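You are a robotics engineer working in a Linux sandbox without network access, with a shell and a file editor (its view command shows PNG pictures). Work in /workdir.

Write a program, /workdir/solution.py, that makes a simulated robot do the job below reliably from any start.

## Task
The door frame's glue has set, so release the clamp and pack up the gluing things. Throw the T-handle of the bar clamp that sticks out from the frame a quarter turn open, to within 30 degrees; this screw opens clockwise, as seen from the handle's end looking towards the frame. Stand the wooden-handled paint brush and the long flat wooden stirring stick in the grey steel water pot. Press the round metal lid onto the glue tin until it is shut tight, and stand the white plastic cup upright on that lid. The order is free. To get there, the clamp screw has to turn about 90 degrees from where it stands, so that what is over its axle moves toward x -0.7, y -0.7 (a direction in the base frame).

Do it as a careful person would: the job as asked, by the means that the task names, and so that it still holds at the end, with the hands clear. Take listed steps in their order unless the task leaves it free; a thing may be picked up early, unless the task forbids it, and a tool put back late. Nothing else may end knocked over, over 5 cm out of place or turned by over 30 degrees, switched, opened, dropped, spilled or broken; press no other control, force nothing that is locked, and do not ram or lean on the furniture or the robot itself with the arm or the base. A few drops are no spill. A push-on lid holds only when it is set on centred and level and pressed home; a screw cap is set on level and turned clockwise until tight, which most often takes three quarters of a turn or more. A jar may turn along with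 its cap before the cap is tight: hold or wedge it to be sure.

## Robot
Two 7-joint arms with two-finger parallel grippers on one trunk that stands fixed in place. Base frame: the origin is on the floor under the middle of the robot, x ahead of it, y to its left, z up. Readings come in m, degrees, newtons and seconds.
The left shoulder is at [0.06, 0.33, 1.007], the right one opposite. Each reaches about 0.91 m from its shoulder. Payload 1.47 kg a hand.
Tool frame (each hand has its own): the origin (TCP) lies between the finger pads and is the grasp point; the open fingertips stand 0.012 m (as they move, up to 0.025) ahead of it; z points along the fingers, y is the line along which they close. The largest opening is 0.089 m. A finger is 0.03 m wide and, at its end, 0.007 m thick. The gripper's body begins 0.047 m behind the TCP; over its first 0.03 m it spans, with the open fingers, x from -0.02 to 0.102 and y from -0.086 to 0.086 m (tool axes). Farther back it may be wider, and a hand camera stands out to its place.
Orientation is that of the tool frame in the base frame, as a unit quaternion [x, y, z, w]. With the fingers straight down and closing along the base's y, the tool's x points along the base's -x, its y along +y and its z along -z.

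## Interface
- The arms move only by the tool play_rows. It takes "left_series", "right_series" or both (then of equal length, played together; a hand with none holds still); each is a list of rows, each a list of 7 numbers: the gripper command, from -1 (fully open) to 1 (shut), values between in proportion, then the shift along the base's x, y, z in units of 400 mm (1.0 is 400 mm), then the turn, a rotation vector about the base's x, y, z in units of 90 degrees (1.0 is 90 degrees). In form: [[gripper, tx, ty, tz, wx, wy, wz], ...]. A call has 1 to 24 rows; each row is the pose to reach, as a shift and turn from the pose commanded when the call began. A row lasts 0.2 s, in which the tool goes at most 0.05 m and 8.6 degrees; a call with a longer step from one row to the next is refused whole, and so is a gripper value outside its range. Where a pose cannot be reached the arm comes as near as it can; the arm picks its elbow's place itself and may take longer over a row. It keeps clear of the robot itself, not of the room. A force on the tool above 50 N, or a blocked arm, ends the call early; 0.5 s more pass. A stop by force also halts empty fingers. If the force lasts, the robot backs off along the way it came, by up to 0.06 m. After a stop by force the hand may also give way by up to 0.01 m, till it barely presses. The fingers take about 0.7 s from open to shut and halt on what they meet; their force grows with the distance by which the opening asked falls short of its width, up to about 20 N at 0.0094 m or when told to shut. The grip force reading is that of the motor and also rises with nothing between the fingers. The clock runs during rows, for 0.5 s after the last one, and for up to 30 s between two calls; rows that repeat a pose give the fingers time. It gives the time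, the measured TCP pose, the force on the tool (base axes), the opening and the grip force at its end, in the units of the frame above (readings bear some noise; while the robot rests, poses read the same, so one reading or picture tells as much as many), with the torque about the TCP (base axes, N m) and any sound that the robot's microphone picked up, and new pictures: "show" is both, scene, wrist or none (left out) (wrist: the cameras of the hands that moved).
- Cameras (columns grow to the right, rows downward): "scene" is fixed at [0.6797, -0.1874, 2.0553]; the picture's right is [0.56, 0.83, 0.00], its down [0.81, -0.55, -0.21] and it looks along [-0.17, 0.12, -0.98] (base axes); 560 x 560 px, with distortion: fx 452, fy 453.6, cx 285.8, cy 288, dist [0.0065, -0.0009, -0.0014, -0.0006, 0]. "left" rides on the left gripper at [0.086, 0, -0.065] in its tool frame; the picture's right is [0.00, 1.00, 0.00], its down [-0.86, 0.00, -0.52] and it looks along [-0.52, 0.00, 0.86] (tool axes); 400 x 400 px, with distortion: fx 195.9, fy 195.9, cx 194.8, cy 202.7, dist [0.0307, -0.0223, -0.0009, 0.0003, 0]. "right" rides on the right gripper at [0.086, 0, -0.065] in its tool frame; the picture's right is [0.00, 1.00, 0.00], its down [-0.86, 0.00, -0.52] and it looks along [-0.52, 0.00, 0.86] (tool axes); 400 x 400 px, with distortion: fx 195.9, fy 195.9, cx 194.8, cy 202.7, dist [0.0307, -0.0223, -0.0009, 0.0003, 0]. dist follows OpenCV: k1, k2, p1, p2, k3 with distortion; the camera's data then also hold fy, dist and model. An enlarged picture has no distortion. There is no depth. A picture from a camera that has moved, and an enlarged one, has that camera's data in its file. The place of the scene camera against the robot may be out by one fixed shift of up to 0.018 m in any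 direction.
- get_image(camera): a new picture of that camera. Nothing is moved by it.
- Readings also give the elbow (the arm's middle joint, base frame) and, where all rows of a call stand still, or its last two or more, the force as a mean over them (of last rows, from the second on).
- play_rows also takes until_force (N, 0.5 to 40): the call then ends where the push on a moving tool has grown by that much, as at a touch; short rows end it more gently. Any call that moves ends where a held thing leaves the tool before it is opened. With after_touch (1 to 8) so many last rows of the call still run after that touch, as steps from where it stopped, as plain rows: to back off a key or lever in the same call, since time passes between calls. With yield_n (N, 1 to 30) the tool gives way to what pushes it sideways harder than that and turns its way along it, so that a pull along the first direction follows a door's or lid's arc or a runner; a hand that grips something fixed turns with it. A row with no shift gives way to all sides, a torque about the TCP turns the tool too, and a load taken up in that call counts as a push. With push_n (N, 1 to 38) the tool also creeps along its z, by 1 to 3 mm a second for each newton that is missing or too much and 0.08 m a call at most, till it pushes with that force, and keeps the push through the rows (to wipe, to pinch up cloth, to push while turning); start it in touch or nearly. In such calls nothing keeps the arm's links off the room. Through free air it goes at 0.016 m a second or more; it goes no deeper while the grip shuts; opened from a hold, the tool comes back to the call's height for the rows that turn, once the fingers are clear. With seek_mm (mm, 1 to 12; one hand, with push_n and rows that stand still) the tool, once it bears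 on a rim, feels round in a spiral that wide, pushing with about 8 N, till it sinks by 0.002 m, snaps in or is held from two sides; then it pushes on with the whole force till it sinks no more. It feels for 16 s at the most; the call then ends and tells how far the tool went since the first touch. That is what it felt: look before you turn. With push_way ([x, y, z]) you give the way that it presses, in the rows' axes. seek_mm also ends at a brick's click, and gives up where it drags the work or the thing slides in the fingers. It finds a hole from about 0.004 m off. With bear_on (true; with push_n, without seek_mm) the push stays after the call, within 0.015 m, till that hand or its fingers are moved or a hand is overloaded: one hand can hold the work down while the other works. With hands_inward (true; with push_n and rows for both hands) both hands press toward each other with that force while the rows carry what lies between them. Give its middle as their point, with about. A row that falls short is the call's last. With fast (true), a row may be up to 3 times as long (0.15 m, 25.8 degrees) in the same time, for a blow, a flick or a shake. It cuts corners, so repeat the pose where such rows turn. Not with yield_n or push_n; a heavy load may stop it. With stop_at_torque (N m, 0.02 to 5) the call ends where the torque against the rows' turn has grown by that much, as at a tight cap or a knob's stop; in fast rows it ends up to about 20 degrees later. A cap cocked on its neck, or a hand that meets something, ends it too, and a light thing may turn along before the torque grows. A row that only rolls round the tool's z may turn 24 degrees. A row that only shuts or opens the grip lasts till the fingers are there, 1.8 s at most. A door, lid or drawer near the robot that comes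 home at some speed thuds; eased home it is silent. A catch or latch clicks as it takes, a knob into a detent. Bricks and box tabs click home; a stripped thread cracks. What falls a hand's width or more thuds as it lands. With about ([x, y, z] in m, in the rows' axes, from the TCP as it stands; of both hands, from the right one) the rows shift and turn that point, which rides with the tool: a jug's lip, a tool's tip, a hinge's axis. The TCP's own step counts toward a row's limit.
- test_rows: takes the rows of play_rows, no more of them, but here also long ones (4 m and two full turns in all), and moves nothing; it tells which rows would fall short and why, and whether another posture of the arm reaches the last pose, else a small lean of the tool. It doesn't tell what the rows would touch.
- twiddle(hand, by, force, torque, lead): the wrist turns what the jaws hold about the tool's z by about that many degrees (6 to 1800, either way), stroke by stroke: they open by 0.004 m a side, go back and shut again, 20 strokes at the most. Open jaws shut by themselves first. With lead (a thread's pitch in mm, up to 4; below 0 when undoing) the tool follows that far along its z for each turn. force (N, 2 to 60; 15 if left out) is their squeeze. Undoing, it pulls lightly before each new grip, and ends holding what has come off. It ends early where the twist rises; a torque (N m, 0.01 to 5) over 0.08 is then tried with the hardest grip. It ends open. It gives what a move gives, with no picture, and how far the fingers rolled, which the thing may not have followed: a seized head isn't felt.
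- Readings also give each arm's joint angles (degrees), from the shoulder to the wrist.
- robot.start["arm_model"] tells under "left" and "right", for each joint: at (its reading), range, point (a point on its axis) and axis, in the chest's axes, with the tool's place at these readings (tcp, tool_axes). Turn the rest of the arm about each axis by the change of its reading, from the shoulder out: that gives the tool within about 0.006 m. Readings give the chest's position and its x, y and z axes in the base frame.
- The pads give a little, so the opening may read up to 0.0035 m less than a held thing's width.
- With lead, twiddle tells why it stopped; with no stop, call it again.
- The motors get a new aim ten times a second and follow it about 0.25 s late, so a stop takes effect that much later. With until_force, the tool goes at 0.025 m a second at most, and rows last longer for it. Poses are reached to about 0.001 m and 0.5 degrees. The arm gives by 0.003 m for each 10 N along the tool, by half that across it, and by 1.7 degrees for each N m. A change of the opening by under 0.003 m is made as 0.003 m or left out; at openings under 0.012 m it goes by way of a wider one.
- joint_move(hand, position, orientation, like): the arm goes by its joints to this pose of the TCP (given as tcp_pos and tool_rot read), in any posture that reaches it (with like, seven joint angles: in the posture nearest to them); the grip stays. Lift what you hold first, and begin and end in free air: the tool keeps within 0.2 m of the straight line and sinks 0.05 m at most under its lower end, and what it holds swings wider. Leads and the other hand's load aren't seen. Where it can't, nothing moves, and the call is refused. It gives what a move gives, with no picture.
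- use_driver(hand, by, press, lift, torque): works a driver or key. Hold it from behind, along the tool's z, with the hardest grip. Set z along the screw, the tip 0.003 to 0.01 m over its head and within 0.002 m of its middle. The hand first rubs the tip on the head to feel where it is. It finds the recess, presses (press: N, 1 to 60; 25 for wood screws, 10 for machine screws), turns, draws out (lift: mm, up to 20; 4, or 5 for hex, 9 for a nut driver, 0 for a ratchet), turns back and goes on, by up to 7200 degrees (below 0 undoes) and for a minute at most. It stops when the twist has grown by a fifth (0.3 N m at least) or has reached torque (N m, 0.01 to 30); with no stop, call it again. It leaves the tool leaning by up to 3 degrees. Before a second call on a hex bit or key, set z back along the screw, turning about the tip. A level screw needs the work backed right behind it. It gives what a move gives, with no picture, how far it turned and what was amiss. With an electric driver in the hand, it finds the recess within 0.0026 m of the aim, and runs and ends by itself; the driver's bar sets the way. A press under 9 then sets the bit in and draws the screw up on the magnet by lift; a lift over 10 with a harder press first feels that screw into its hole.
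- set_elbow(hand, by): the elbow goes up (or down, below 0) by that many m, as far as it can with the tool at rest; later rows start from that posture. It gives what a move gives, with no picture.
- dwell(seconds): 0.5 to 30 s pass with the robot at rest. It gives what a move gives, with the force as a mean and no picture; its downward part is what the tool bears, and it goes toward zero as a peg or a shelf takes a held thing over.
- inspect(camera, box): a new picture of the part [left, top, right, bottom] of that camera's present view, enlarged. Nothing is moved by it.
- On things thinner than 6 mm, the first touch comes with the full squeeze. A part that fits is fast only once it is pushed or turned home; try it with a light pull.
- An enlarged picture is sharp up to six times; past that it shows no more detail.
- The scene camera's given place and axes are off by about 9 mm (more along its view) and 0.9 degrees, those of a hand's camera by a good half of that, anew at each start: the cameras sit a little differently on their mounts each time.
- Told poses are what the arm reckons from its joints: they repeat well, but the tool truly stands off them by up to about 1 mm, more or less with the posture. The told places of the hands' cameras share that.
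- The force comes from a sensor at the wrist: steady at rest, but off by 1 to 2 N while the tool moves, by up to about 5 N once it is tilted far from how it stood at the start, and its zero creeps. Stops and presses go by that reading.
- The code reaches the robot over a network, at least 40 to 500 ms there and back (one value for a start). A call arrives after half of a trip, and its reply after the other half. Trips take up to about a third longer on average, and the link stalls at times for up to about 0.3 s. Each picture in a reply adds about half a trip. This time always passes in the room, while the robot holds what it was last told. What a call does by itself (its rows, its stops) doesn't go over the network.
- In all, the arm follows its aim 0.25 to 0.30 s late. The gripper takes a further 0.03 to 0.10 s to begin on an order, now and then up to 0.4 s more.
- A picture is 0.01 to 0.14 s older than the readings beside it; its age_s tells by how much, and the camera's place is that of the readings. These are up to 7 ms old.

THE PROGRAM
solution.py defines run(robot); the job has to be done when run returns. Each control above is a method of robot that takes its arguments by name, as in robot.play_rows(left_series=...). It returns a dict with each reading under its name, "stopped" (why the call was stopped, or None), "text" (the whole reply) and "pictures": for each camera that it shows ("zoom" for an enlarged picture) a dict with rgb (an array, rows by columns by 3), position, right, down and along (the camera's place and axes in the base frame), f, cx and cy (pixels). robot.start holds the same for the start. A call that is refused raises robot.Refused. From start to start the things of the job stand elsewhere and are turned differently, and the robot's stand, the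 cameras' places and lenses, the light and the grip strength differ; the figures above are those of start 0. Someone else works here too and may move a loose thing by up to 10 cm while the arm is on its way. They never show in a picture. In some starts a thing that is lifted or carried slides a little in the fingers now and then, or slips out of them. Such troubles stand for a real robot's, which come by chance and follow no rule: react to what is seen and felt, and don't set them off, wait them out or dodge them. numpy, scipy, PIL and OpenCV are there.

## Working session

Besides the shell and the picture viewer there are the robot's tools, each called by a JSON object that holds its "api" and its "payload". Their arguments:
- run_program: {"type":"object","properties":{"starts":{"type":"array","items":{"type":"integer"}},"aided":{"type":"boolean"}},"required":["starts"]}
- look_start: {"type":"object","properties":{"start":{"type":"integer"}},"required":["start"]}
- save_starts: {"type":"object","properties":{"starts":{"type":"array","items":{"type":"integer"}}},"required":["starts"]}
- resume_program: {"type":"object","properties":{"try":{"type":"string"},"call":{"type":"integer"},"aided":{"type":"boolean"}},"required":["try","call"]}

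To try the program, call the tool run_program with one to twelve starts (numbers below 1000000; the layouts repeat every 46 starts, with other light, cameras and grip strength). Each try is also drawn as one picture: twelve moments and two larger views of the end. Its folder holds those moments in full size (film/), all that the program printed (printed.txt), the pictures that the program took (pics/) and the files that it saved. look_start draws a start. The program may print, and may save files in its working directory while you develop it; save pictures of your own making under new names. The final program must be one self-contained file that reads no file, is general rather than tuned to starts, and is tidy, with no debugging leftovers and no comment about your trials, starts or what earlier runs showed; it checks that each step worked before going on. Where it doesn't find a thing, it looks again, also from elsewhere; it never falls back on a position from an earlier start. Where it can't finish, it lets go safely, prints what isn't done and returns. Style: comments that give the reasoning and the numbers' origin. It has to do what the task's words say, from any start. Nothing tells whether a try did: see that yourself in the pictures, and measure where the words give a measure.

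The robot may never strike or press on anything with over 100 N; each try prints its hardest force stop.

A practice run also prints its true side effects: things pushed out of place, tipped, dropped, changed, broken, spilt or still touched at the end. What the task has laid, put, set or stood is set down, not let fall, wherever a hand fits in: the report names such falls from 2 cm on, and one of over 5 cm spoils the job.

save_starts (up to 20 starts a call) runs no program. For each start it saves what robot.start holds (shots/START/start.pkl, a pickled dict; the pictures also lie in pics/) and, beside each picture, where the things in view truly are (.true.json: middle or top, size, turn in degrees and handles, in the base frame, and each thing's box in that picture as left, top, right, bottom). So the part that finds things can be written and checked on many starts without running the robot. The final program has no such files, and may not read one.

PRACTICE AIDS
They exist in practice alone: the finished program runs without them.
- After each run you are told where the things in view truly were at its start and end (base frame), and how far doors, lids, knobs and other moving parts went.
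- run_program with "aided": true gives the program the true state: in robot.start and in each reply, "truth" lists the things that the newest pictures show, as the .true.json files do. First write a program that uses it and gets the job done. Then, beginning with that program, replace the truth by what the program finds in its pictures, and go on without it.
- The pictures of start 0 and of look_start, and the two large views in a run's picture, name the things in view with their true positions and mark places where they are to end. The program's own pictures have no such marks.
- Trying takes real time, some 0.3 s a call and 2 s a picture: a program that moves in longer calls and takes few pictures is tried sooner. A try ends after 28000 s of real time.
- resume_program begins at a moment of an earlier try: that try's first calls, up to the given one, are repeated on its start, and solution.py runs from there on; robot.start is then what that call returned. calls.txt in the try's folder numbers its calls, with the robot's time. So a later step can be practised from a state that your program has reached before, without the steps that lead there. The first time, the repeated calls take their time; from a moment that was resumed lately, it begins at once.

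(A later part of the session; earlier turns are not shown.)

```bash
cd /workdir && sed -n 1,420p src/e_job.py
```

```text
# ------------------------------------------------------------------------------------ the job

PARK = np.array([-110.0, -35.0, 0.0, 115.0, 0.0, 100.0, 0.0])    # folded high, out to its own side
AZIMUTHS = range(0, 360, 20)
DRAG_OPENING = 0.02     # two fingertips side by side keep what they drag from spinning
OVERHANG = 0.030        # of the lid over the frame's edge: a good bite, its middle still 25 mm in
CUP_GRIP = 0.071        # 5 mm under the rim's width: the thin cup gives and is held with about 5 N


@dataclass
class Rod:
    """The brush or the stick.  Its own frame: x toward the end that goes down, z out of its face."""
    half_length: float
    half_width: float
    thickness: float
    grips: dict         # where it may be held (along x from its middle): its width there
    opening: float      # of the fingers as they come down around it
    either_end: bool    # whether it may stand on either end


RODS = {"brush": Rod(0.111, 0.026, 0.017, {-0.06: 0.028, -0.035: 0.022}, 0.05, False),
        "stick": Rod(0.151, 0.0105, 0.008, {-0.07: 0.02, -0.035: 0.02, -0.105: 0.02, 0.0: 0.02}, 0.042, True)}


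def fingertips_at(point, azimuth, tilt, opening):
    """The tool's pose at which the fingertips just touch a level face at this point."""
    tool = hand_pose(point, azimuth, tilt)
    corner = (FINGER_HALF - 0.001) * abs(np.sin(np.radians(tilt)))      # the tips' edges are bevelled
    return shifted(backed(tool, tip_ahead(opening)), corner * UP)


def rod_grasp(rod, thing, end, grip, pitch):
    """The tool's pose to take a lying rod at, and the rod's own frame.

    The fingers point toward the end that will go down by pitch, so that the hand is above its
    grip once the rod is upright.  The camera is on that end's side and keeps the rod in view.
    """
    azimuth = thing.azimuth + 180.0 * (end < 0)
    frame = pose(at_height(thing.place, BENCH + rod.thickness / 2), turn(azimuth * UP))
    # Tilted, the fingers cover the rod best about 9 mm behind the middle of their tips.
    point = at_height(thing.place, BENCH) + (grip + 0.009 * min(pitch / 30, 1)) * flat(azimuth)
    return fingertips_at(point, azimuth, pitch, rod.grips[grip]), frame


def rod_balls(rod, held):
    """Balls that cover a rod, in the tool frame; held is the rod's pose in that frame."""
    radius = max(rod.thickness / 2, 0.008)
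    side = max(rod.half_width - radius, 0.0)
    points = [[x, y * side * (x > 0), 0.0] for y in (-1, 1)
              for x in np.linspace(radius - rod.half_length, rod.half_length - radius, 9)]
    return np.column_stack([apply(held, np.unique(points, axis=0)), np.full(len(np.unique(points, axis=0)), radius)])


class Job:
    def __init__(self, robot):
        self.robot = robot
        self.arms = [Arm(robot, "right"), Arm(robot, "left")]
        self.eyes = Eyes(robot)
        self.things = self.eyes.things
        self.done = set()
        self.carrying = None        # the arm, and the way by which it picked up what it holds
        self.pot_side = None        # azimuth from the pot to the hand that stood the first rod in it

    # -------------------------------------------------------------------- the room and planning

    def solids(self, arm, without=()):
        """What this arm has to keep clear of, while the other one is parked."""
        other = self.arms[1 - self.arms.index(arm)]
        middle = (other.chain.shoulder + other.place) / 2
        solids = {"plate": Solid(np.array([0.01, 0.0]), 0.745, halves=(0.14, 0.42)),
                  "mast": Solid(np.array([-0.05, 0.0]), 2.0, 0.05),
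                  "other arm": Solid(other.chain.shoulder, 1.4, 0.16)}
        if other.parked:
            solids["other hand"] = Solid(middle, 1.5, 0.25)
        if "frame" not in self.things:      # nothing seen yet: stay over all that a bench may hold
            return {**solids, "bench": Solid(np.zeros(2), 1.0, halves=(2.0, 2.0))}
        frame = self.things["frame"]        # the stile's outer corner, and the way that it runs

        def block(along, outward, top):
            centre = frame.place + np.mean(along) * frame.along + np.mean(outward) * frame.across
            return Solid(centre, top, 0.0, frame.azimuth, (np.ptp(along) / 2, np.ptp(outward) / 2))
        solids.update(bench=block((-1.0, 2.0), (-1.5, 0.012), BENCH),
                      stile=block((0.0, 2.0), (-STILE_WIDTH, 0.0), FRAME),
                      rail=block((0.12, 0.27), (-1.0, -STILE_WIDTH), FRAME),
                      clamp=block((0.18, 0.23), (0.0, 0.35), 0.86),
                      wall=block((-2.0, 2.0), (1.5, 2.0), 2.5), shelf=block((-2.0, -1.2), (-2.0, 2.0), 2.5))
        solids.update({f"clutter {count}": solid for count, solid in enumerate(self.eyes.clutter)})
        for name, thing in self.things.items():
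            if name == "handle":
                solids[name] = Solid(thing.place, AXLE + 0.012 + BAR_HALF * (name in self.done), 0.012,
                                     thing.azimuth, (0.01, BAR_HALF * (name not in self.done)))
            elif name in RODS and name in self.done:        # it leans somewhere over the pot
                solids[name] = Solid(thing.place, POT_FLOOR + 2 * RODS[name].half_length, 0.035, thing.azimuth,
                                     (0.02, 0.0) if name == "brush" else (0.09, 0.06))
            elif name in RODS:
                solids[name] = Solid(thing.place, BENCH + RODS[name].thickness, 0.0, thing.azimuth,
                                     (RODS[name].half_length, RODS[name].half_width))
            elif name != "frame":
                radius = {"tin": TIN_RADIUS, "lid": LID_RADIUS, "cup": CUP_RADIUS, "pot": POT_RADIUS}[name]
                solids[name] = Solid(thing.place, thing.place[2], radius)
        return {name: solid for name, solid in solids.items() if name not in without}

    def park(self, arm):
        if not arm.parked:
            arm.travel(PARK, self.solids(arm))
            arm.parked = True

    def rate(self, ways, opening, touched=(), without=(), arm=None):
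        """The ways that can be gone, best first.  Calling in the other arm costs a little."""
        rated = []
        for each in ([arm] if arm else self.arms) if ways else ():
            extra = 0.0 if each is self.arms[0] else 1.5
            rated += [replace(way, cost=way.cost + extra)
                      for way in rate_ways(each, ways, self.solids(each, without), opening, touched)]
        return sorted(rated, key=lambda way: way.cost)

    def begin(self, ways, opening, touched=(), without=(), arm=None):
        """Take an arm to the first pose of the best way that the robot agrees to, and return it."""
        refusal = "no way within reach"
        for way in self.rate(ways, opening, touched, without, arm)[:6]:
            arm = way.arm
            self.park(self.arms[1 - self.arms.index(arm)])
            if opening != arm.opening:
                arm.grip(opening)
            try:
                arm.travel(way.posture, self.solids(arm, without if self.carrying else ()), way.poses[0])
            except NoRoute as trouble:
                refusal = str(trouble)
                continue
            if arm.can_go(way.poses[1:]):
                return way
        raise NoRoute(refusal)

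    def approach(self, name, make_way, choices, opening, touched=(), without=(), arm=None):
        """Bring a hand to a thing, looking at it anew from each of the way's first poses.

        make_way(thing, *choice) lays a way out.  It is laid out again after each look; if the
        thing is no longer about where the plan had it, the planning begins again.
        """
        choices = list(choices)
        for _ in range(4):
            planned = self.things[name]
            ways = [replace(make_way(planned, *choice), note=choice) for choice in choices]
            way = self.begin(ways, opening, touched, without, arm)
            for stage in range(2):
                if stage:
                    way.arm.move(way.poses[stage])
                thing = self.eyes.look(way.arm, name)
                if apart(thing.place, planned.place) > 0.02 or abs(wrap(thing.azimuth - planned.azimuth)) > 8:
                    way.arm.move(way.poses[0])
                    break
                way = replace(way, poses=make_way(thing, *way.note).poses)
            else:
                way.arm.move(way.poses[1])
                return way
        raise Trouble(f"the {name} does not stay in one place")

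    def view(self, target, distance, azimuths=AZIMUTHS, arm=None):
        """Put a hand's camera over the target, looking down as steeply as it can; returns the arm."""
        ways = []
        for azimuth, lean in product(azimuths, (-30, -15, 0, 15, 30)):
            sight = hand_pose(target, azimuth, lean)[:3, 2]
            axes = hand_pose(target, azimuth, lean + CAMERA_LEAN)[:3, :3]
            ways.append(Way([pose(target - distance * sight - axes @ CAMERA_PLACE, axes)], (lean / 20) ** 2))
        return self.begin(ways, FULL_OPEN if arm is None or not self.carrying else arm.opening, arm=arm).arm

    def survey(self):
        for arm in self.arms:
            self.park(arm)
        self.eyes.survey()

    def land(self, arm, goal, slack, force=2.0):
        """Lower the hand till it touches, which should be at the goal; returns how much higher it was."""
        if arm.place[2] > goal[2, 3] + slack + 0.006:
            arm.move(shifted(goal, (slack + 0.004) * UP), step=0.02)
        if not arm.feel(shifted(goal, -slack * UP), force):
            raise Trouble("the hand met nothing where it should have touched")
        high = arm.place[2] - goal[2, 3]
        if high > slack:
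            raise Trouble("the hand touched something too early")
        return high

    def lift(self, arm, height, opening):
        """Lift what has been gripped, noting how to put it back should the rest go wrong."""
        way = Way([shifted(arm.pose, height * UP), arm.pose], note=opening, posture=arm.posture)
        self.carrying = arm, way
        arm.move(way.poses[0], step=0.01)
        way.posture = arm.posture
        if not arm.holds():
            raise Trouble("it slipped out of the fingers")

    def drag(self, name, strokes, depth):
        """Slide a flat thing under the fingertips, which are pressed in by depth.

        strokes(thing) lists what would do: where to press on it, where to go, and at what cost.
        """
        def make_way(thing, number, azimuth, tilt):
            *points, cost = strokes(thing)[number]
            start, end = (fingertips_at(point, azimuth, tilt, DRAG_OPENING) for point in points)
            return Way([shifted(backed(start, 0.09), 0.02 * UP), shifted(start, 0.03 * UP), start, end,
                        shifted(end, 0.03 * UP), backed(shifted(end, 0.03 * UP), 0.07)], cost + (tilt / 30) ** 2)

        way = self.approach(name, make_way, product(range(len(strokes(self.things[name]))), AZIMUTHS, (0, 15, 30, 45)),
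                            DRAG_OPENING, touched=(name, "bench", "stile", "rail") + ("tin",) * (name == "lid"))
        arm, (start, end) = way.arm, way.poses[2:4]
        sink = (self.land(arm, start, 0.005) - depth) * UP
        arm.push(shifted(start, sink), shifted(end, sink), step=0.006)
        arm.move(*way.poses[4:])
        thing = self.things[name]
        self.things[name] = replace(thing, place=thing.place + end[:3, 3] - start[:3, 3])
        self.eyes.look(arm, name)

    # -------------------------------------------------------------------------------- the clamp

    def open_clamp(self):
        """Push one end of the T-handle down and round with the shut fingers; about 2 N turn it.

        The handle's azimuth points along the screw to the frame.  Seen that way the screw opens
        clockwise, so the end on the right has to go down.  The hand leans to that side, the more so
        the farther the bar has turned, which keeps it clear of the end that rises.
        """
        def on_bar(handle, angle, lean, aside, roll, gap=0.0):
            tilt = lean + (50.0 - lean) * angle / 90.0
            spoke = turn(angle * handle.along) @ -handle.across
            face = np.cross(spoke, handle.along)
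            corner = 0.007 * abs(np.sin(np.radians(tilt - angle)))      # a fingertip is 7 mm thick
            point = handle.place + 0.062 * spoke + (BAR_RADIUS + corner + gap) * face
            tool = hand_pose(point, handle.azimuth + 90, tilt, roll) @ pose(np.zeros(3), turn([0, aside, 0]))
            return backed(tool, tip_ahead(0.0))

        def make_way(handle, *style):
            arc = [on_bar(handle, angle, *style) for angle in (0, 30, 60, 90)]
            away = shifted(arc[-1], -0.03 * handle.across)
            return Way([on_bar(handle, 0, *style, 0.13), on_bar(handle, 0, *style, 0.06), *arc,
                        away, shifted(away, 0.17 * UP)], abs(style[1]) / 25)

        way = self.approach("handle", make_way, product((10, 30), (0, -15, 15, -30, 30), (90, -90)),
                            0.0, without=("handle",))
        arm, handle = way.arm, self.things["handle"]
        angle = self.eyes.bar_angle(arm)
        for _ in range(3):
            if abs(angle - 90) < 15:
                arm.move(way.poses[0] if angle == 0 else way.poses[-1])
                return
            if not -20 < angle < 90:
                break
            arm.move(on_bar(handle, angle, *way.note, 0.03))
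            arm.push(*(on_bar(handle, each, *way.note) for each in np.linspace(angle, 91, 10)))
            arm.move(*way.poses[-2:])
            angle = self.eyes.bar_angle(arm)
        raise Trouble(f"the clamp's handle stands at {angle:.0f} degrees")

    # ---------------------------------------------------------------------------------- the lid

    def overhang(self, lid):
        """How far the lid lies out over the edge of the frame, or of the bench if it is down there."""
        frame = self.things["frame"]
        edge = 0.0 if lid.place[2] > FRAME else 0.012       # the bench reaches a little past the stile
        return (lid.place - frame.place) @ frame.across + LID_RADIUS - edge

    def slide_lid_out(self):
        """The lid is too wide for the jaws and too flat to lift: slide it out over the frame's edge."""
        frame = self.things["frame"]

        def strokes(lid):
            along = (lid.place - frame.place) @ frame.along
            wanted = np.clip(along, 0.05, 0.085) if lid.place[2] > FRAME else min(along, -0.09)
            shift = (OVERHANG - self.overhang(lid)) * frame.across + (wanted - along) * frame.along
            # Pressed a little behind its middle it cannot tip over the edge; it creeps back by 8 %.
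            grip = lid.place - 0.008 * frame.across
            return [(grip, grip + 1.08 * shift, 0.0)]

        for _ in range(4):
            if abs(self.overhang(self.things["lid"]) - OVERHANG) < 0.006:
                return
            self.drag("lid", strokes, 0.0012)
        raise Trouble("the lid does not slide to the edge")

    def carry_lid(self):
        """Pinch the overhanging part with level fingers and lay the lid on the tin's rim."""
        frame, lid, tin = (self.things[name] for name in ("frame", "lid", "tin"))
        inside = LID_RADIUS - self.overhang(lid)     # from the lid's middle to the edge under it
        ways = []
        for skew, roll, swing in product((0, -10, 10, -20, 20, -30, 30), (90, -90), range(-120, 121, 20)):
            azimuth = frame.azimuth - 90 + skew
            # The lower finger stops 3 mm short of the frame's side, and later 4 mm outside the tin.
            reach = (inside + 0.003 + FINGER_HALF * abs(np.sin(np.radians(skew)))) / np.cos(np.radians(skew))
            pinch = hand_pose(lid.place - LID_THICK / 2 * UP, azimuth, 90, roll)
            pinch = backed(pinch, reach + tip_ahead(0.024))
            laid = hand_pose(tin.place + LID_THICK / 2 * UP, azimuth + swing, 90, roll)
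            laid = backed(laid, TIN_RADIUS + 0.004 + tip_ahead(0.018))
            over = shifted(laid, 0.03 * UP)
            ways.append(Way([shifted(backed(pinch, 0.05), 0.11 * UP), backed(pinch, 0.05), pinch,
                             shifted(pinch, (over[2, 3] - pinch[2, 3]) * UP), over, laid, backed(laid, 0.045),
                             shifted(backed(laid, 0.045), 0.08 * UP)],
                            (skew / 20) ** 2 + abs(swing) / 90, note=reach))
        way = self.begin(ways, 0.024, touched=("stile", "bench", "tin"), without=("lid",))
        arm, pinch, laid = way.arm, way.poses[2], way.poses[5]
        arm.move(way.poses[1], backed(pinch, 0.035))
        if arm.feel(pinch, 3.0):
            if apart(arm.place, pinch[:3, 3]) > 0.006:
                raise Trouble("the fingers ran into something beside the lid")
            arm.move(backed(arm.pose, 0.002))
        arm.grip(0.0)
        if not 0.004 < arm.width < 0.012:
            raise Trouble("the fingers missed the lid")
        self.lift(arm, 0.015, 0.024)
        arm.move(*way.poses[3:5], step=0.025)
        self.land(arm, laid, 0.008, 1.5)
        arm.grip(0.018)
        self.carrying = None
        middle = backed(arm.pose, -way.note - tip_ahead(0.024))[:3, 3]
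        self.things["lid"] = Thing(at_height(middle, TIN_TOP + LID_THICK))
        arm.move(backed(arm.pose, 0.045), step=0.01)
        arm.move(way.poses[7])

    def seat_lid(self):
        """Slide the lid over the rim till its plug drops into the opening, which centres it."""
        tin = self.things["tin"]

        def strokes(lid):
            # Pressed behind its middle it stays level.  Once it has dropped in, the fingers slip on.
            toward = unit(at_height(tin.place - lid.place, 0.0))
            grip = lid.place - 0.01 * toward
            return [(grip, grip + toward * (1.08 * apart(tin.place, lid.place) + 0.003), 0.0)]

        for _ in range(5):
            self.drag("lid", strokes, 0.0015)
            if apart(self.things["lid"].place, tin.place) < 0.0025:
                return
        raise Trouble("the lid does not drop into the tin's opening")

    def press_lid(self):
        """Press the middle of the lid harder and harder, till it snaps home."""
        def make_way(lid, azimuth):
            touch = fingertips_at(at_height(lid.place, LID_SHUT + 0.001), azimuth, 0, DRAG_OPENING)
            return Way([shifted(touch, 0.09 * UP), shifted(touch, 0.03 * UP), touch, shifted(touch, -0.005 * UP)])
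        way = self.approach("lid", make_way, product(AZIMUTHS), DRAG_OPENING, touched=("lid", "tin"))
        arm = way.arm
        rest = arm.force
        before = self.land(arm, way.poses[2], 0.005)
        snapped = False
        for _ in range(24):
            push = arm.force - rest
            if snapped or push[2] > 45.0:
                break
            # The arm gives sideways as it presses; going with that force keeps the tin from tipping.
            arm.push(shifted(arm.aim, 0.0003 * at_height(push, 0.0) - 0.0025 * UP))
            snapped = "snap" in arm.text or "click" in arm.text
            print("press", arm.force - rest, (arm.place - way.poses[2][:3, 3]) * 1000, snapped)
        arm.push(shifted(way.poses[2], 0.006 * UP))
        after = self.land(arm, way.poses[2], 0.005)
        print("before/after", before, after)
        arm.move(way.poses[0])
        if not snapped:
            raise Trouble("the lid did not snap home")
        self.things["lid"] = replace(self.things["lid"], place=at_height(self.things["lid"].place, LID_SHUT))

    def shut_tin(self):
        if self.things["lid"].place[2] < TIN_TOP:
            self.slide_lid_out()
            self.carry_lid()
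        if apart(self.things["lid"].place, self.things["tin"].place) > 0.0025:
            self.seat_lid()
        self.press_lid()

    # ---------------------------------------------------------------------------------- the cup

    def stack_cup(self):
        """Take the cup just under its rim, lightly, and set it down on the middle of the lid."""
        def make_way(cup, azimuth, tilt, swing):
            grasp = hand_pose(cup.place - 0.006 * UP, azimuth, tilt)
            placed = hand_pose(self.things["lid"].place + (CUP_HEIGHT - 0.006) * UP, azimuth + swing, tilt)
            over, lifted = shifted(placed, 0.025 * UP), shifted(grasp, 0.03 * UP)
            # A stretched arm cannot lift straight up, so a far cup comes nearer as it rises.
            share = max(apart(cup.place, placed[:3, 3]) - 0.2, 0.0) / apart(cup.place, placed[:3, 3])
            high = shifted(grasp, at_height(share * (placed - grasp)[:3, 3], over[2, 3] - grasp[2, 3]))
            return Way([backed(grasp, 0.13), backed(grasp, 0.07), grasp, lifted, high, over, placed,
                        backed(placed, 0.08), shifted(backed(placed, 0.1), 0.03 * UP)],
                       ((tilt - 35) / 20) ** 2 + abs(swing) / 120)
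        way = self.approach("cup", make_way,
                            product(AZIMUTHS, (20, 35, 45, 55, 62), range(-120, 121, 30)),
                            FULL_OPEN, touched=("cup",))
        arm, placed = way.arm, way.poses[6]
        if arm.feel(way.poses[2], 2.5):
            raise Trouble("a finger met the cup's rim")
        arm.grip(CUP_GRIP)
        if not CUP_GRIP + 0.002 < arm.width < 0.08:
            raise Trouble("the fingers missed the cup")
        self.lift(arm, 0.03, FULL_OPEN)
        arm.move(*way.poses[4:6], step=0.025)
        self.land(arm, placed, 0.012, 1.5)
        arm.grip(FULL_OPEN)
        self.carrying = None
        self.things["cup"] = Thing(self.things["lid"].place + CUP_HEIGHT * UP)
        arm.move(backed(arm.pose, 0.08), step=0.02)
        if apart(self.eyes.look(arm, "cup").place, self.things["lid"].place) > 0.02:
            raise Trouble("the cup is not on the middle of the lid")
        arm.move(way.poses[8])

    # -------------------------------------------------------------------------- brush and stick

    def ways_into_pot(self, name, held):
        """Ways to stand the held rod in the pot, with the hand on any side of it.

        The first rod is leant away from the hand, which leaves a gap on the hand's side for the
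        second one.
        """
        rod, pot, ways = RODS[name], self.things["pot"], []
        sides = AZIMUTHS if self.pot_side is None else self.pot_side + np.arange(-30, 31, 15)
        for side in sides:
            toward = flat(side)
            foot = pot.place if self.pot_side is None else pot.place + 0.019 * flat(self.pot_side)

            def tool_at(height, lean, aside=0.0):
                axes = turn(-lean * np.cross(UP, toward)) @ np.column_stack([-UP, np.cross(toward, -UP), toward])
                middle = at_height(foot, height) + aside * toward - rod.half_length * axes[:, 0]
                return pose(middle, axes) @ np.linalg.inv(held)
```

```bash
cd /workdir && sed -n 420,600p src/e_job.py; cat dev/eyes_truth.py dev/spy.py dev/common.py dev/show.py dev/build.py
```

```text
                return pose(middle, axes) @ np.linalg.inv(held)
            leant = tool_at(POT_FLOOR + 0.002, 6.0)
            away = shifted(backed(leant, 0.05), 0.02 * toward)
            ways.append(Way([tool_at(POT_TOP + 0.05, 0, 0.06), tool_at(POT_TOP + 0.02, 0), tool_at(POT_FLOOR, 0),
                             leant, away, shifted(away, 0.04 * toward + 0.03 * UP)],
                            0.0 if self.pot_side is None else abs(side - self.pot_side) / 40,
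                            rod_balls(rod, held), side))
        return ways

    def rod_styles(self, name):
        """The grasps (place on the rod, pitch) in which it can be stood in the pot, and their costs."""
        rod, styles = RODS[name], {}
        for (rank, grip), pitch in product(enumerate(rod.grips), (45, 30, 15, 0)):
            grasp, frame = rod_grasp(rod, self.things[name], 1, grip, pitch)
            ways = self.ways_into_pot(name, np.linalg.inv(grasp) @ frame)
            for best in self.rate(ways, rod.opening, ("pot", "bench", "brush"), (name,), self.arms[0])[:1]:
                styles[grip, pitch] = best.cost + 0.5 * rank + ((pitch - 30) / 30) ** 2
        if not styles:
            raise NoRoute(f"no way to stand the {name} in the pot")
        return styles

    def rod_picking(self, name, styles):
        """How a way to pick the rod up is laid out, and the choices for it."""
        rod = RODS[name]

        def make_way(thing, end, *style):
            grasp = rod_grasp(rod, thing, end, *style)[0]
            inward = unit(at_height(self.arms[0].chain.shoulder - thing.place, 0.0))
            hover, low = shifted(grasp, 0.11 * UP + 0.03 * inward), shifted(grasp, 0.04 * UP)
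            return Way([hover, low, grasp, low, hover], styles[style])
        return make_way, [(end, *style) for end in ((1, -1) if rod.either_end else (1,)) for style in styles]

    def ready_rod(self, name, styles):
        """Drag a rod that lies too far out, or too close to other things, to where it is easier to take."""
        rod, arm = RODS[name], self.arms[0]
        make_way, choices = self.rod_picking(name, styles)

        def strain(thing):      # what the best grasp of a rod that lay there would cost over an easy one
            best = self.rate([make_way(thing, *choice) for choice in choices], rod.opening, ("bench",), (name,), arm)
            return best[0].cost - min(styles.values()) if best else 9.0

        for _ in range(3):
            thing, options = self.things[name], []
            now = strain(thing)
            if now < 3.5:
                return
            solids = self.solids(arm, (name, "bench")).values()
            line = at_height(thing.place, BENCH) + np.linspace(-1, 1, 13)[:, None] * rod.half_length * thing.along
            for azimuth, length in product(range(0, 360, 30), (0.05, 0.1, 0.15)):
                shift = length * flat(azimuth)
                swept = line + np.linspace(0, 1, 9)[:, None, None] * shift
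                gaps = np.min([solid.distance(swept).min(1) for solid in solids], 0) - rod.half_width
                if gaps[1:].min() > min(0.015, gaps[0] - 0.002) and self.on_bench(swept[-1]):
                    moved = replace(thing, place=thing.place + shift)
                    nearer = apart(thing.place, arm.chain.shoulder) - apart(moved.place, arm.chain.shoulder)
                    options.append((strain(moved) + 5 * length - 6 * nearer, shift))
            options = sorted((each for each in options if each[0] < now), key=lambda each: each[0])[:5]
            print("drag", name, now, options)
            try:
                self.drag(name, lambda seen: [(seen.place, seen.place + shift, cost) for cost, shift in options], 0.002)
            except NoRoute:
                return

    def pick_rod(self, name):
        """Pick the rod up in a grasp that can stand it in the pot; returns its pose in the hand."""
        rod, arm, styles = RODS[name], self.arms[0], self.rod_styles(name)
        self.ready_rod(name, styles)
        way = self.approach(name, *self.rod_picking(name, styles), rod.opening, (name, "bench"), arm=arm)
        print(name, "grasp", way.note, round(way.cost, 2))
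        self.land(arm, way.poses[2], 0.005)
        arm.move(shifted(arm.pose, 0.0015 * UP))
        arm.grip(0.0)
        if abs(arm.width - rod.grips[way.note[1]]) > 0.007:
            raise Trouble(f"the fingers missed the {name}")
        held = np.linalg.inv(arm.pose) @ rod_grasp(rod, self.things[name], *way.note)[1]
        self.lift(arm, 0.04, rod.opening)
        arm.load = rod_balls(rod, held)
        arm.move(way.poses[4], step=0.02)
        return held

    def on_bench(self, points):
        frame = self.things["frame"]
        return ((points - frame.place) @ frame.across).max() < -0.01

    def stand_in_pot(self, name):
        if name == "brush":     # once the brush stands, it may bar the way to a stick that lies far out
            self.ready_rod("stick", self.rod_styles("stick"))
        arm, held = self.arms[0], self.pick_rod(name)
        held = self.eyes.in_hand(arm, name, held)
        way = self.begin(self.ways_into_pot(name, held), arm.opening, ("pot", "bench", "brush"), (name,), arm)
        print(name, "side", way.note, round(way.cost, 2))
        held = self.eyes.in_hand(arm, name, held)
        way = replace(way, poses=next(each for each in self.ways_into_pot(name, held) if each.note == way.note).poses)
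        arm.move(way.poses[1], step=0.02)
        arm.feel(shifted(way.poses[2], -0.008 * UP), 1.5)
        high = arm.place[2] - way.poses[2][2, 3]
        print("high", high)
        if high > 0.02:
            raise Trouble(f"the {name} does not go down into the pot")
        arm.feel(shifted(way.poses[3], high * UP), 1.5)
        arm.grip(0.045)
        self.carrying, arm.load = None, NO_LOAD
        arm.move(*way.poses[4:], step=0.02)
        self.pot_side = way.note if self.pot_side is None else self.pot_side
        self.things[name] = Thing(self.things["pot"].place - 0.02 * flat(way.note), way.note)

    # ------------------------------------------------------------------------- all of the steps

    def withdraw(self, arm):
        """Draw the hand back from whatever it is at: along the fingers, then up, as far as the arm can."""
        for goal in (backed(arm.pose, 0.05), shifted(backed(arm.pose, 0.06), 0.07 * UP)):
            try:
                arm.move(goal, step=0.02)
            except Trouble:
                pass

    def put_back(self):
        """Set what is still in the hand down where it was taken from, and let go."""
        (arm, way), self.carrying = self.carrying, None
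        if arm.holds():
            try:
                arm.move(shifted(arm.pose, np.clip(1.12 - arm.place[2], 0.0, 0.13) * UP), step=0.02)
                arm.travel(way.posture, self.solids(arm, RODS), way.poses[0])
                arm.feel(shifted(way.poses[1], -0.005 * UP), 2.0)
            except Trouble as trouble:
                print(f"  could not put it back: {trouble}")
        arm.load = NO_LOAD
        arm.grip(way.note)

    def recover(self):
        if self.carrying:
            self.put_back()
        for arm in self.arms:
            if not arm.parked:
                if arm.holds():
                    arm.grip(min(arm.width + 0.015, FULL_OPEN))
                self.withdraw(arm)
        self.survey()

    def work(self):
        self.survey()
        self.calibrate()
        steps = {"handle": self.open_clamp, "lid": self.shut_tin, "cup": self.stack_cup,
                 "brush": lambda: self.stand_in_pot("brush"), "stick": lambda: self.stand_in_pot("stick")}
        for name, step in steps.items():
            for _ in range(3):
                try:
                    step()
                    self.done.add(name)
                    print("done", name)
                    break
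                except Trouble as trouble:
                    print(f"{name}: {trouble}")
                    self.recover()
        self.survey()

    def calibrate(self):
        """Look at tin and lid from three sides and two heights, to learn how the cameras really sit."""
        arm = self.arms[0]
        middle = (self.things["tin"].place + self.things["lid"].place) / 2
        outward = bearing(middle - arm.chain.shoulder)
        for side, distance in ((-90, 0.26), (0, 0.36), (90, 0.26)):
            self.view(middle, distance, outward + side + np.array([0, -20, 20]), arm)
            self.eyes.take_in(arm)


def run(robot):
    Job(robot).work()

import pickle
np.set_printoptions(suppress=True,precision=4,linewidth=170)
NAMES={'paint brush':'brush','stirring stick':'stick','brush water pot':'pot','glue tin':'tin','tin lid':'lid','glue cup':'cup','clamp screw':'handle'}
def thing_from(t):
    n=NAMES.get(t['name'])
    if n=='handle':
        ax=unit(np.array(t['axis'],float)); return Thing(np.array(t['pivot'])-0.043*ax,bearing(ax))
    return Thing(at_height(t['centre'],t['foot_top_z'][1]),t['yaw'] if n in('brush','stick') else 0.0)
class Eyes:
    def __init__(s,robot):
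        s.robot=robot; s.things={}; s.clutter=[]; s.n=0; s.raw={}
    def shot(s,cam,tag,arm=None):
        r=s.robot.get_image(camera=cam); s.n+=1
        for t in r['truth']: s.raw[t['name']]=t
        if r['pictures']: pickle.dump(dict(pic=r['pictures'][cam],truth=r['truth'],all=dict(s.raw),cam=cam,tag=tag,tool=None if arm is None else arm.pose,width=None if arm is None else arm.width),open('L%03d_%s_%s.pkl'%(s.n,cam,tag),'wb'))
        return {t['name']:t for t in r['truth']}
    def survey(s):
        tr=s.shot('scene','survey')
        for k,t in tr.items():
            if k in NAMES: s.things[NAMES[k]]=thing_from(t)
            if k=='tape measure': s.clutter=[Solid(np.array(t['centre']),0.87,0.04)]
        if 'frame' not in s.things:
            c=pickle.load(open('L%03d_scene_survey.pkl'%s.n,'rb'))['pic'] if s.n else None
            for k,t in (tr.items() if s.n else ()):
                if k in NAMES:
                    d=s.things[NAMES[k]].place-c['position']; u=c['cx']+c['f']*(d@c['right'])/(d@c['along']); v=c['cy']+c['f']*(d@c['down'])/(d@c['along'])
                    h=int(c['f']*(0.19 if NAMES[k] in('stick','brush') else 0.12)/(d@c['along'])); u=np.clip(u,h,560-h); v=np.clip(v,h,560-h)
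                    z=s.robot.inspect(camera='scene',box=[int(u-h),int(v-h),int(u+h),int(v+h)])['pictures']['zoom']
                    pickle.dump(dict(pic=z,all=dict(s.raw),cam='scene',tag=NAMES[k]),open('Z_%s.pkl'%NAMES[k],'wb'))
            h=s.things['handle']; s.things['frame']=Thing(at_height(h.place+0.418*h.along-0.203*h.across,FRAME),h.azimuth+90)
    def look(s,arm,name):
        tr=s.shot(arm.side,name,arm)
        t=[t for k,t in tr.items() if NAMES.get(k)==name]
        if not t:
            print('  NOT IN HAND VIEW',name); t=[t for k,t in s.shot('scene',name).items() if NAMES.get(k)==name]
        if not t: raise Trouble('cannot see '+name)
        old=s.things[name]; new=s.things[name]=thing_from(t[0])
        if apart(old.place,new.place)>0.0015 or abs(old.place[2]-new.place[2])>0.0015: print('  look',name,old.place,'->',new.place,new.azimuth,'tilt',t[0].get('tilt'))
        return new
    def take_in(s,arm): s.shot(arm.side,'cal',arm)
    def bar_angle(s,arm):
        a=s.shot(arm.side,'bar',arm)['clamp screw']['now']; print('  bar',a); return a
    def in_hand(s,arm,name,held):
        tr=s.shot(arm.side,'held_'+name,arm); s.shot('scene','held_'+name,arm)
        t=[t for k,t in tr.items() if NAMES.get(k)==name]
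        if t:
            t=t[0]; print('  held',name,'expected',(arm.pose@held)[:3,3],'true',t['centre'],'tilt',t['tilt'],'yaw',t['yaw'],'z',t['foot_top_z'],'w',arm.width)
        return held

class Spy:
    """dev only: logs what the truth says after each call"""
    def __init__(s,robot):
        s._r=robot; s.start=robot.start; s.Refused=robot.Refused; s.last={}; s.rel={}; s.n=0; s.tool=None; s.w=0.089
    def __getattr__(s,name):
        f=getattr(s._r,name)
        def call(**kw):
            s.n+=1
            try: r=f(**kw)
            except s.Refused as e:
                print('  #%d %s REFUSED %s'%(s.n,name,str(e)[:200])); raise
            if 'right_tcp_pos' in r:
                s.tool=pose(np.array(r['right_tcp_pos']),Rotation.from_quat(r['right_tool_rot']).as_matrix()); s.w=r['right_gripper_width']; s.gf=r['right_grip_force']
            if name in('play_rows','joint_move','test_rows','dwell'):
                ex=[l[:170] for l in r['text'].split('\n') if not l.startswith(('left_','right_','chest','time','every row','truth')) and 'joints allow' not in l and 'changed by as much' not in l]
                if ex: print('  #%d %s'%(s.n,name),ex)
            for t in r.get('truth',[]) if s.tool is not None else []:
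                n=t['name']; c=np.array(t['centre'],float); rel=s.tool[:3,:3].T@(c-s.tool[:3,3])
                if n in s.last and n not in('clamp screw','clamp jaw'):
                    d=np.linalg.norm(c-s.last[n][0]); dr=np.linalg.norm(rel-s.last[n][1])
                    if d>0.003 and dr>0.003 and s.last[n][2]>=s.n-4 or d>0.003 and s.gf<3 and dr>0.003:
                        print('  #%d(%d) %s MOVED'%(s.n,s.last[n][2],name),n,s.last[n][0],'->',c,'rel',s.last[n][1].round(3),'->',rel.round(3),'tilt',t.get('tilt'),'yaw',t.get('yaw'),'w',s.w)
                s.last[n]=(c,rel,s.n)
            return r
        return call
_run=run
def run(robot): _run(Spy(robot))
import pickle, json, numpy as np, cv2
def load(s):
    st=pickle.load(open(f'/workdir/shots/{s}/start.pkl','rb'))
    tr={}
    for c in ('scene','left','right'):
        for t in json.load(open(f'/workdir/shots/{s}/pics/000_{c}.true.json'))['things']:
            tr.setdefault(t['name'],t)
    return st,tr
def sheet(ims,cols,path,scale=1.0):
    ims=[cv2.resize(i,None,fx=scale,fy=scale,interpolation=cv2.INTER_AREA if scale<1 else cv2.INTER_CUBIC) if scale!=1 else i for i in ims]
    h=max(i.shape[0] for i in ims); w=max(i.shape[1] for i in ims)
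    rows=(len(ims)+cols-1)//cols
    S=np.zeros((rows*h,cols*w,3),np.uint8)
    for k,i in enumerate(ims):
        if i.ndim==2: i=np.dstack([i]*3)
        S[k//cols*h:k//cols*h+i.shape[0],k%cols*w:k%cols*w+i.shape[1]]=i
    cv2.imwrite(path,S[:,:,::-1])
def proj(c,P):
    d=np.asarray(P,float)-c['position']; z=d@c['along']; x=(d@c['right'])/z; y=(d@c['down'])/z
    if 'dist' in c:
        k1,k2,p1,p2,k3=c['dist']; r2=x*x+y*y; k=1+k1*r2+k2*r2*r2+k3*r2**3
        x,y=x*k+2*p1*x*y+p2*(r2+2*x*x), y*k+p1*(r2+2*y*y)+2*p2*x*y
    return np.stack([c['cx']+c['f']*x,c['cy']+c.get('fy',c['f'])*y],-1)
def rect(c,o,u,v,hu,hv,res,grid=0.02):
    a,b=np.meshgrid(np.arange(-hu,hu,res),np.arange(hv,-hv,-res))
    uv=proj(c,np.array(o)+a[...,None]*np.array(u)+b[...,None]*np.array(v)).astype('f')
    im=cv2.remap(c['rgb'],uv[...,0],uv[...,1],cv2.INTER_LINEAR)
    if grid:
        ov=im.copy()
        for t in np.arange(-20,21)*grid:
            x=int(round((t+hu)/res)); y=int(round((hv-t)/res))
            if 0<=x<im.shape[1]: ov[:,x]=(255,0,0) if t==0 else (0,160,255); cv2.putText(ov,'%d'%round(t*1000),(x+2,12),0,0.4,(255,255,0))
            if 0<=y<im.shape[0]: ov[y]=(255,0,0) if t==0 else (0,160,255); cv2.putText(ov,'%d'%round(t*1000),(2,y-2),0,0.4,(255,255,0))
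        im=cv2.addWeighted(im,0.4,ov,0.6,0)
    return im
import sys,glob; sys.path.insert(0,'/workdir/dev')
from common import *
fs=[f for a in sys.argv[3:] for f in sorted(glob.glob('/workdir/runs/'+a))]
ims=[]
for f in fs:
    im=pickle.load(open(f,'rb'))['pic']['rgb'] if f.endswith('pkl') else cv2.imread(f)[:,:,::-1]
    n=int(sys.argv[2]); im=cv2.resize(im,(n,n),interpolation=cv2.INTER_AREA).copy(); cv2.putText(im,f.split('_start')[1][:-4],(3,12),0,0.4,(255,255,0)); ims.append(im)
sheet(ims,int(sys.argv[1]),'/workdir/viz/a.png')
import sys,glob
# usage: build.py [extra dev files...]  -> solution.py
parts=sorted(glob.glob('/workdir/src/*.py'))
only=[a[1:] for a in sys.argv[1:] if a.startswith('+')]
if only: parts=[p for p in parts if p.split('/')[-1][0] in only[0]]
parts+=[a for a in sys.argv[1:] if not a.startswith('+')]
open('/workdir/solution.py','w').write(''.join(open(p).read() for p in parts))
```

```bash
cd /workdir; ls runs; ls runs/017_start7 | head -80; cat dev/fake.py
```

```text
004_start0
005_start0
006_start0
007_start0
008_start0
009_start0
010_start0
011_start0
012_start0
013_start0
014_start0
015_start0
016_start0
017_start13
017_start15
017_start16
017_start2
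017_start22
017_start34
017_start5
017_start7
L001_scene_survey.pkl
L002_right_cal.pkl
L003_right_cal.pkl
L004_right_cal.pkl
L005_right_handle.pkl
L006_right_handle.pkl
L007_right_bar.pkl
L008_right_bar.pkl
L009_right_lid.pkl
L010_right_lid.pkl
L011_right_lid.pkl
L012_right_lid.pkl
L013_right_lid.pkl
L014_right_lid.pkl
L015_right_lid.pkl
L016_right_lid.pkl
L017_right_lid.pkl
L018_right_lid.pkl
L019_right_lid.pkl
L020_right_cup.pkl
L021_right_cup.pkl
L022_right_cup.pkl
L023_right_stick.pkl
L024_right_stick.pkl
L025_right_stick.pkl
L026_right_stick.pkl
L027_right_stick.pkl
L028_right_brush.pkl
L029_right_brush.pkl
L030_scene_survey.pkl
L031_right_brush.pkl
L032_right_brush.pkl
L033_scene_survey.pkl
L034_right_brush.pkl
L035_right_brush.pkl
L036_scene_survey.pkl
L037_right_stick.pkl
L038_right_stick.pkl
L039_scene_survey.pkl
L040_right_stick.pkl
L041_right_stick.pkl
L042_scene_survey.pkl
L043_right_stick.pkl
L044_right_stick.pkl
L045_scene_survey.pkl
L046_scene_survey.pkl
Z_brush.pkl
Z_cup.pkl
Z_handle.pkl
Z_lid.pkl
Z_pot.pkl
Z_stick.pkl
Z_tin.pkl
calls.txt
film
film.png
pics
printed.txt
solution.py
"""Kinematic stand-in for the robot: checks the planning on all layouts offline."""
import sys,time,io,contextlib; sys.path.insert(0,'/workdir/dev'); from common import load
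exec(''.join(open(f'/workdir/src/{n}.py').read() for n in ('a_head','b_plan','c_arm','e_job'))+open('/workdir/dev/eyes_truth.py').read())
class Eyes(Eyes):
    def shot(s,cam,tag,arm=None): return s.robot.tr
    def survey(s):
        if not s.things: super().survey()
    def look(s,arm,name):
        if name=='lid' and s.things['lid'].place[2]>0.94 and apart(s.things['lid'].place,s.things['tin'].place)<0.01: s.things['lid']=Thing(at_height(s.things['tin'].place,0.943))
        return s.things[name]
    def bar_angle(s,arm):
        s.k=getattr(s,'k',0)+1; return 0 if s.k==1 else 90
    def in_hand(s,arm,name,held): return held
    def take_in(s,arm): pass
class FArm(Arm):
    def play(s,poses,**kw):
        s.parked=False
        for T in poses:
            q,m=s.chain.solve(s.posture[None],T[None],3,0.02); s.posture=q[0]
            if m[0]>0.003 or s.chain.leeway(q[0])<0: raise Trouble('fake: short %.3f %s'%(m[0],q[0].round()))
        s.pose=s.aim=poses[-1]; s.text='snap'; return False
    def can_go(s,g): return True
    def grip(s,o):
        s.opening=o; s.width={0.0:s.robot.expect,CUP_GRIP:0.075}.get(o,o)
    def swing(s,q,goal):
        s.robot.swing+=np.abs(q-s.posture).max(); s.posture=q; s.pose=s.aim=s.chain.forward(q)[0] if goal is None else goal; s.parked=False
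Arm=FArm
class FJob(Job):
    def recover(s): raise
    def land(s,arm,goal,slack,force=2):
        arm.move(goal); return 0.0
    def begin(s,ways,*a,**k):
        w=super().begin(ways,*a,**k)
        s.log.append('%s:%.1f%s'%(w.arm.side[0],w.cost,str(tuple(round(float(x),2) if abs(x)<1 else int(x) for x in np.atleast_1d(w.note))).replace(' ','') if w.note is not None else '')); return w
    def pick_rod(s,name):
        s.robot.expect=0.025 if name=='brush' else 0.02; s.log.append(name); return super().pick_rod(name)
    def drag(s,name,*a):
        if name!='lid': s.log.append('DRAG-'+name)
        return super().drag(name,*a)
if __name__=='__main__':
  for s in [int(a) for a in sys.argv[1:]] or range(46):
    st,tr=load(s)
    class R: start=st; expect=0.007; swing=0
    R.tr=tr; j=FJob(R); j.log=[]; t=time.time()
    try:
        with contextlib.redirect_stdout(io.StringIO()): j.work()
        res='ok'
    except Trouble as e: res='FAIL '+str(e)
    print(s,res,'%.0fs'%(time.time()-t),int(R.swing),' '.join(j.log),flush=True)
```

```bash
cd /workdir && python3 dev/show.py 3 560 '017_start*/L001_scene_survey.pkl' '016_start0/L001_scene_survey.pkl'
```

```text
(no output)
```

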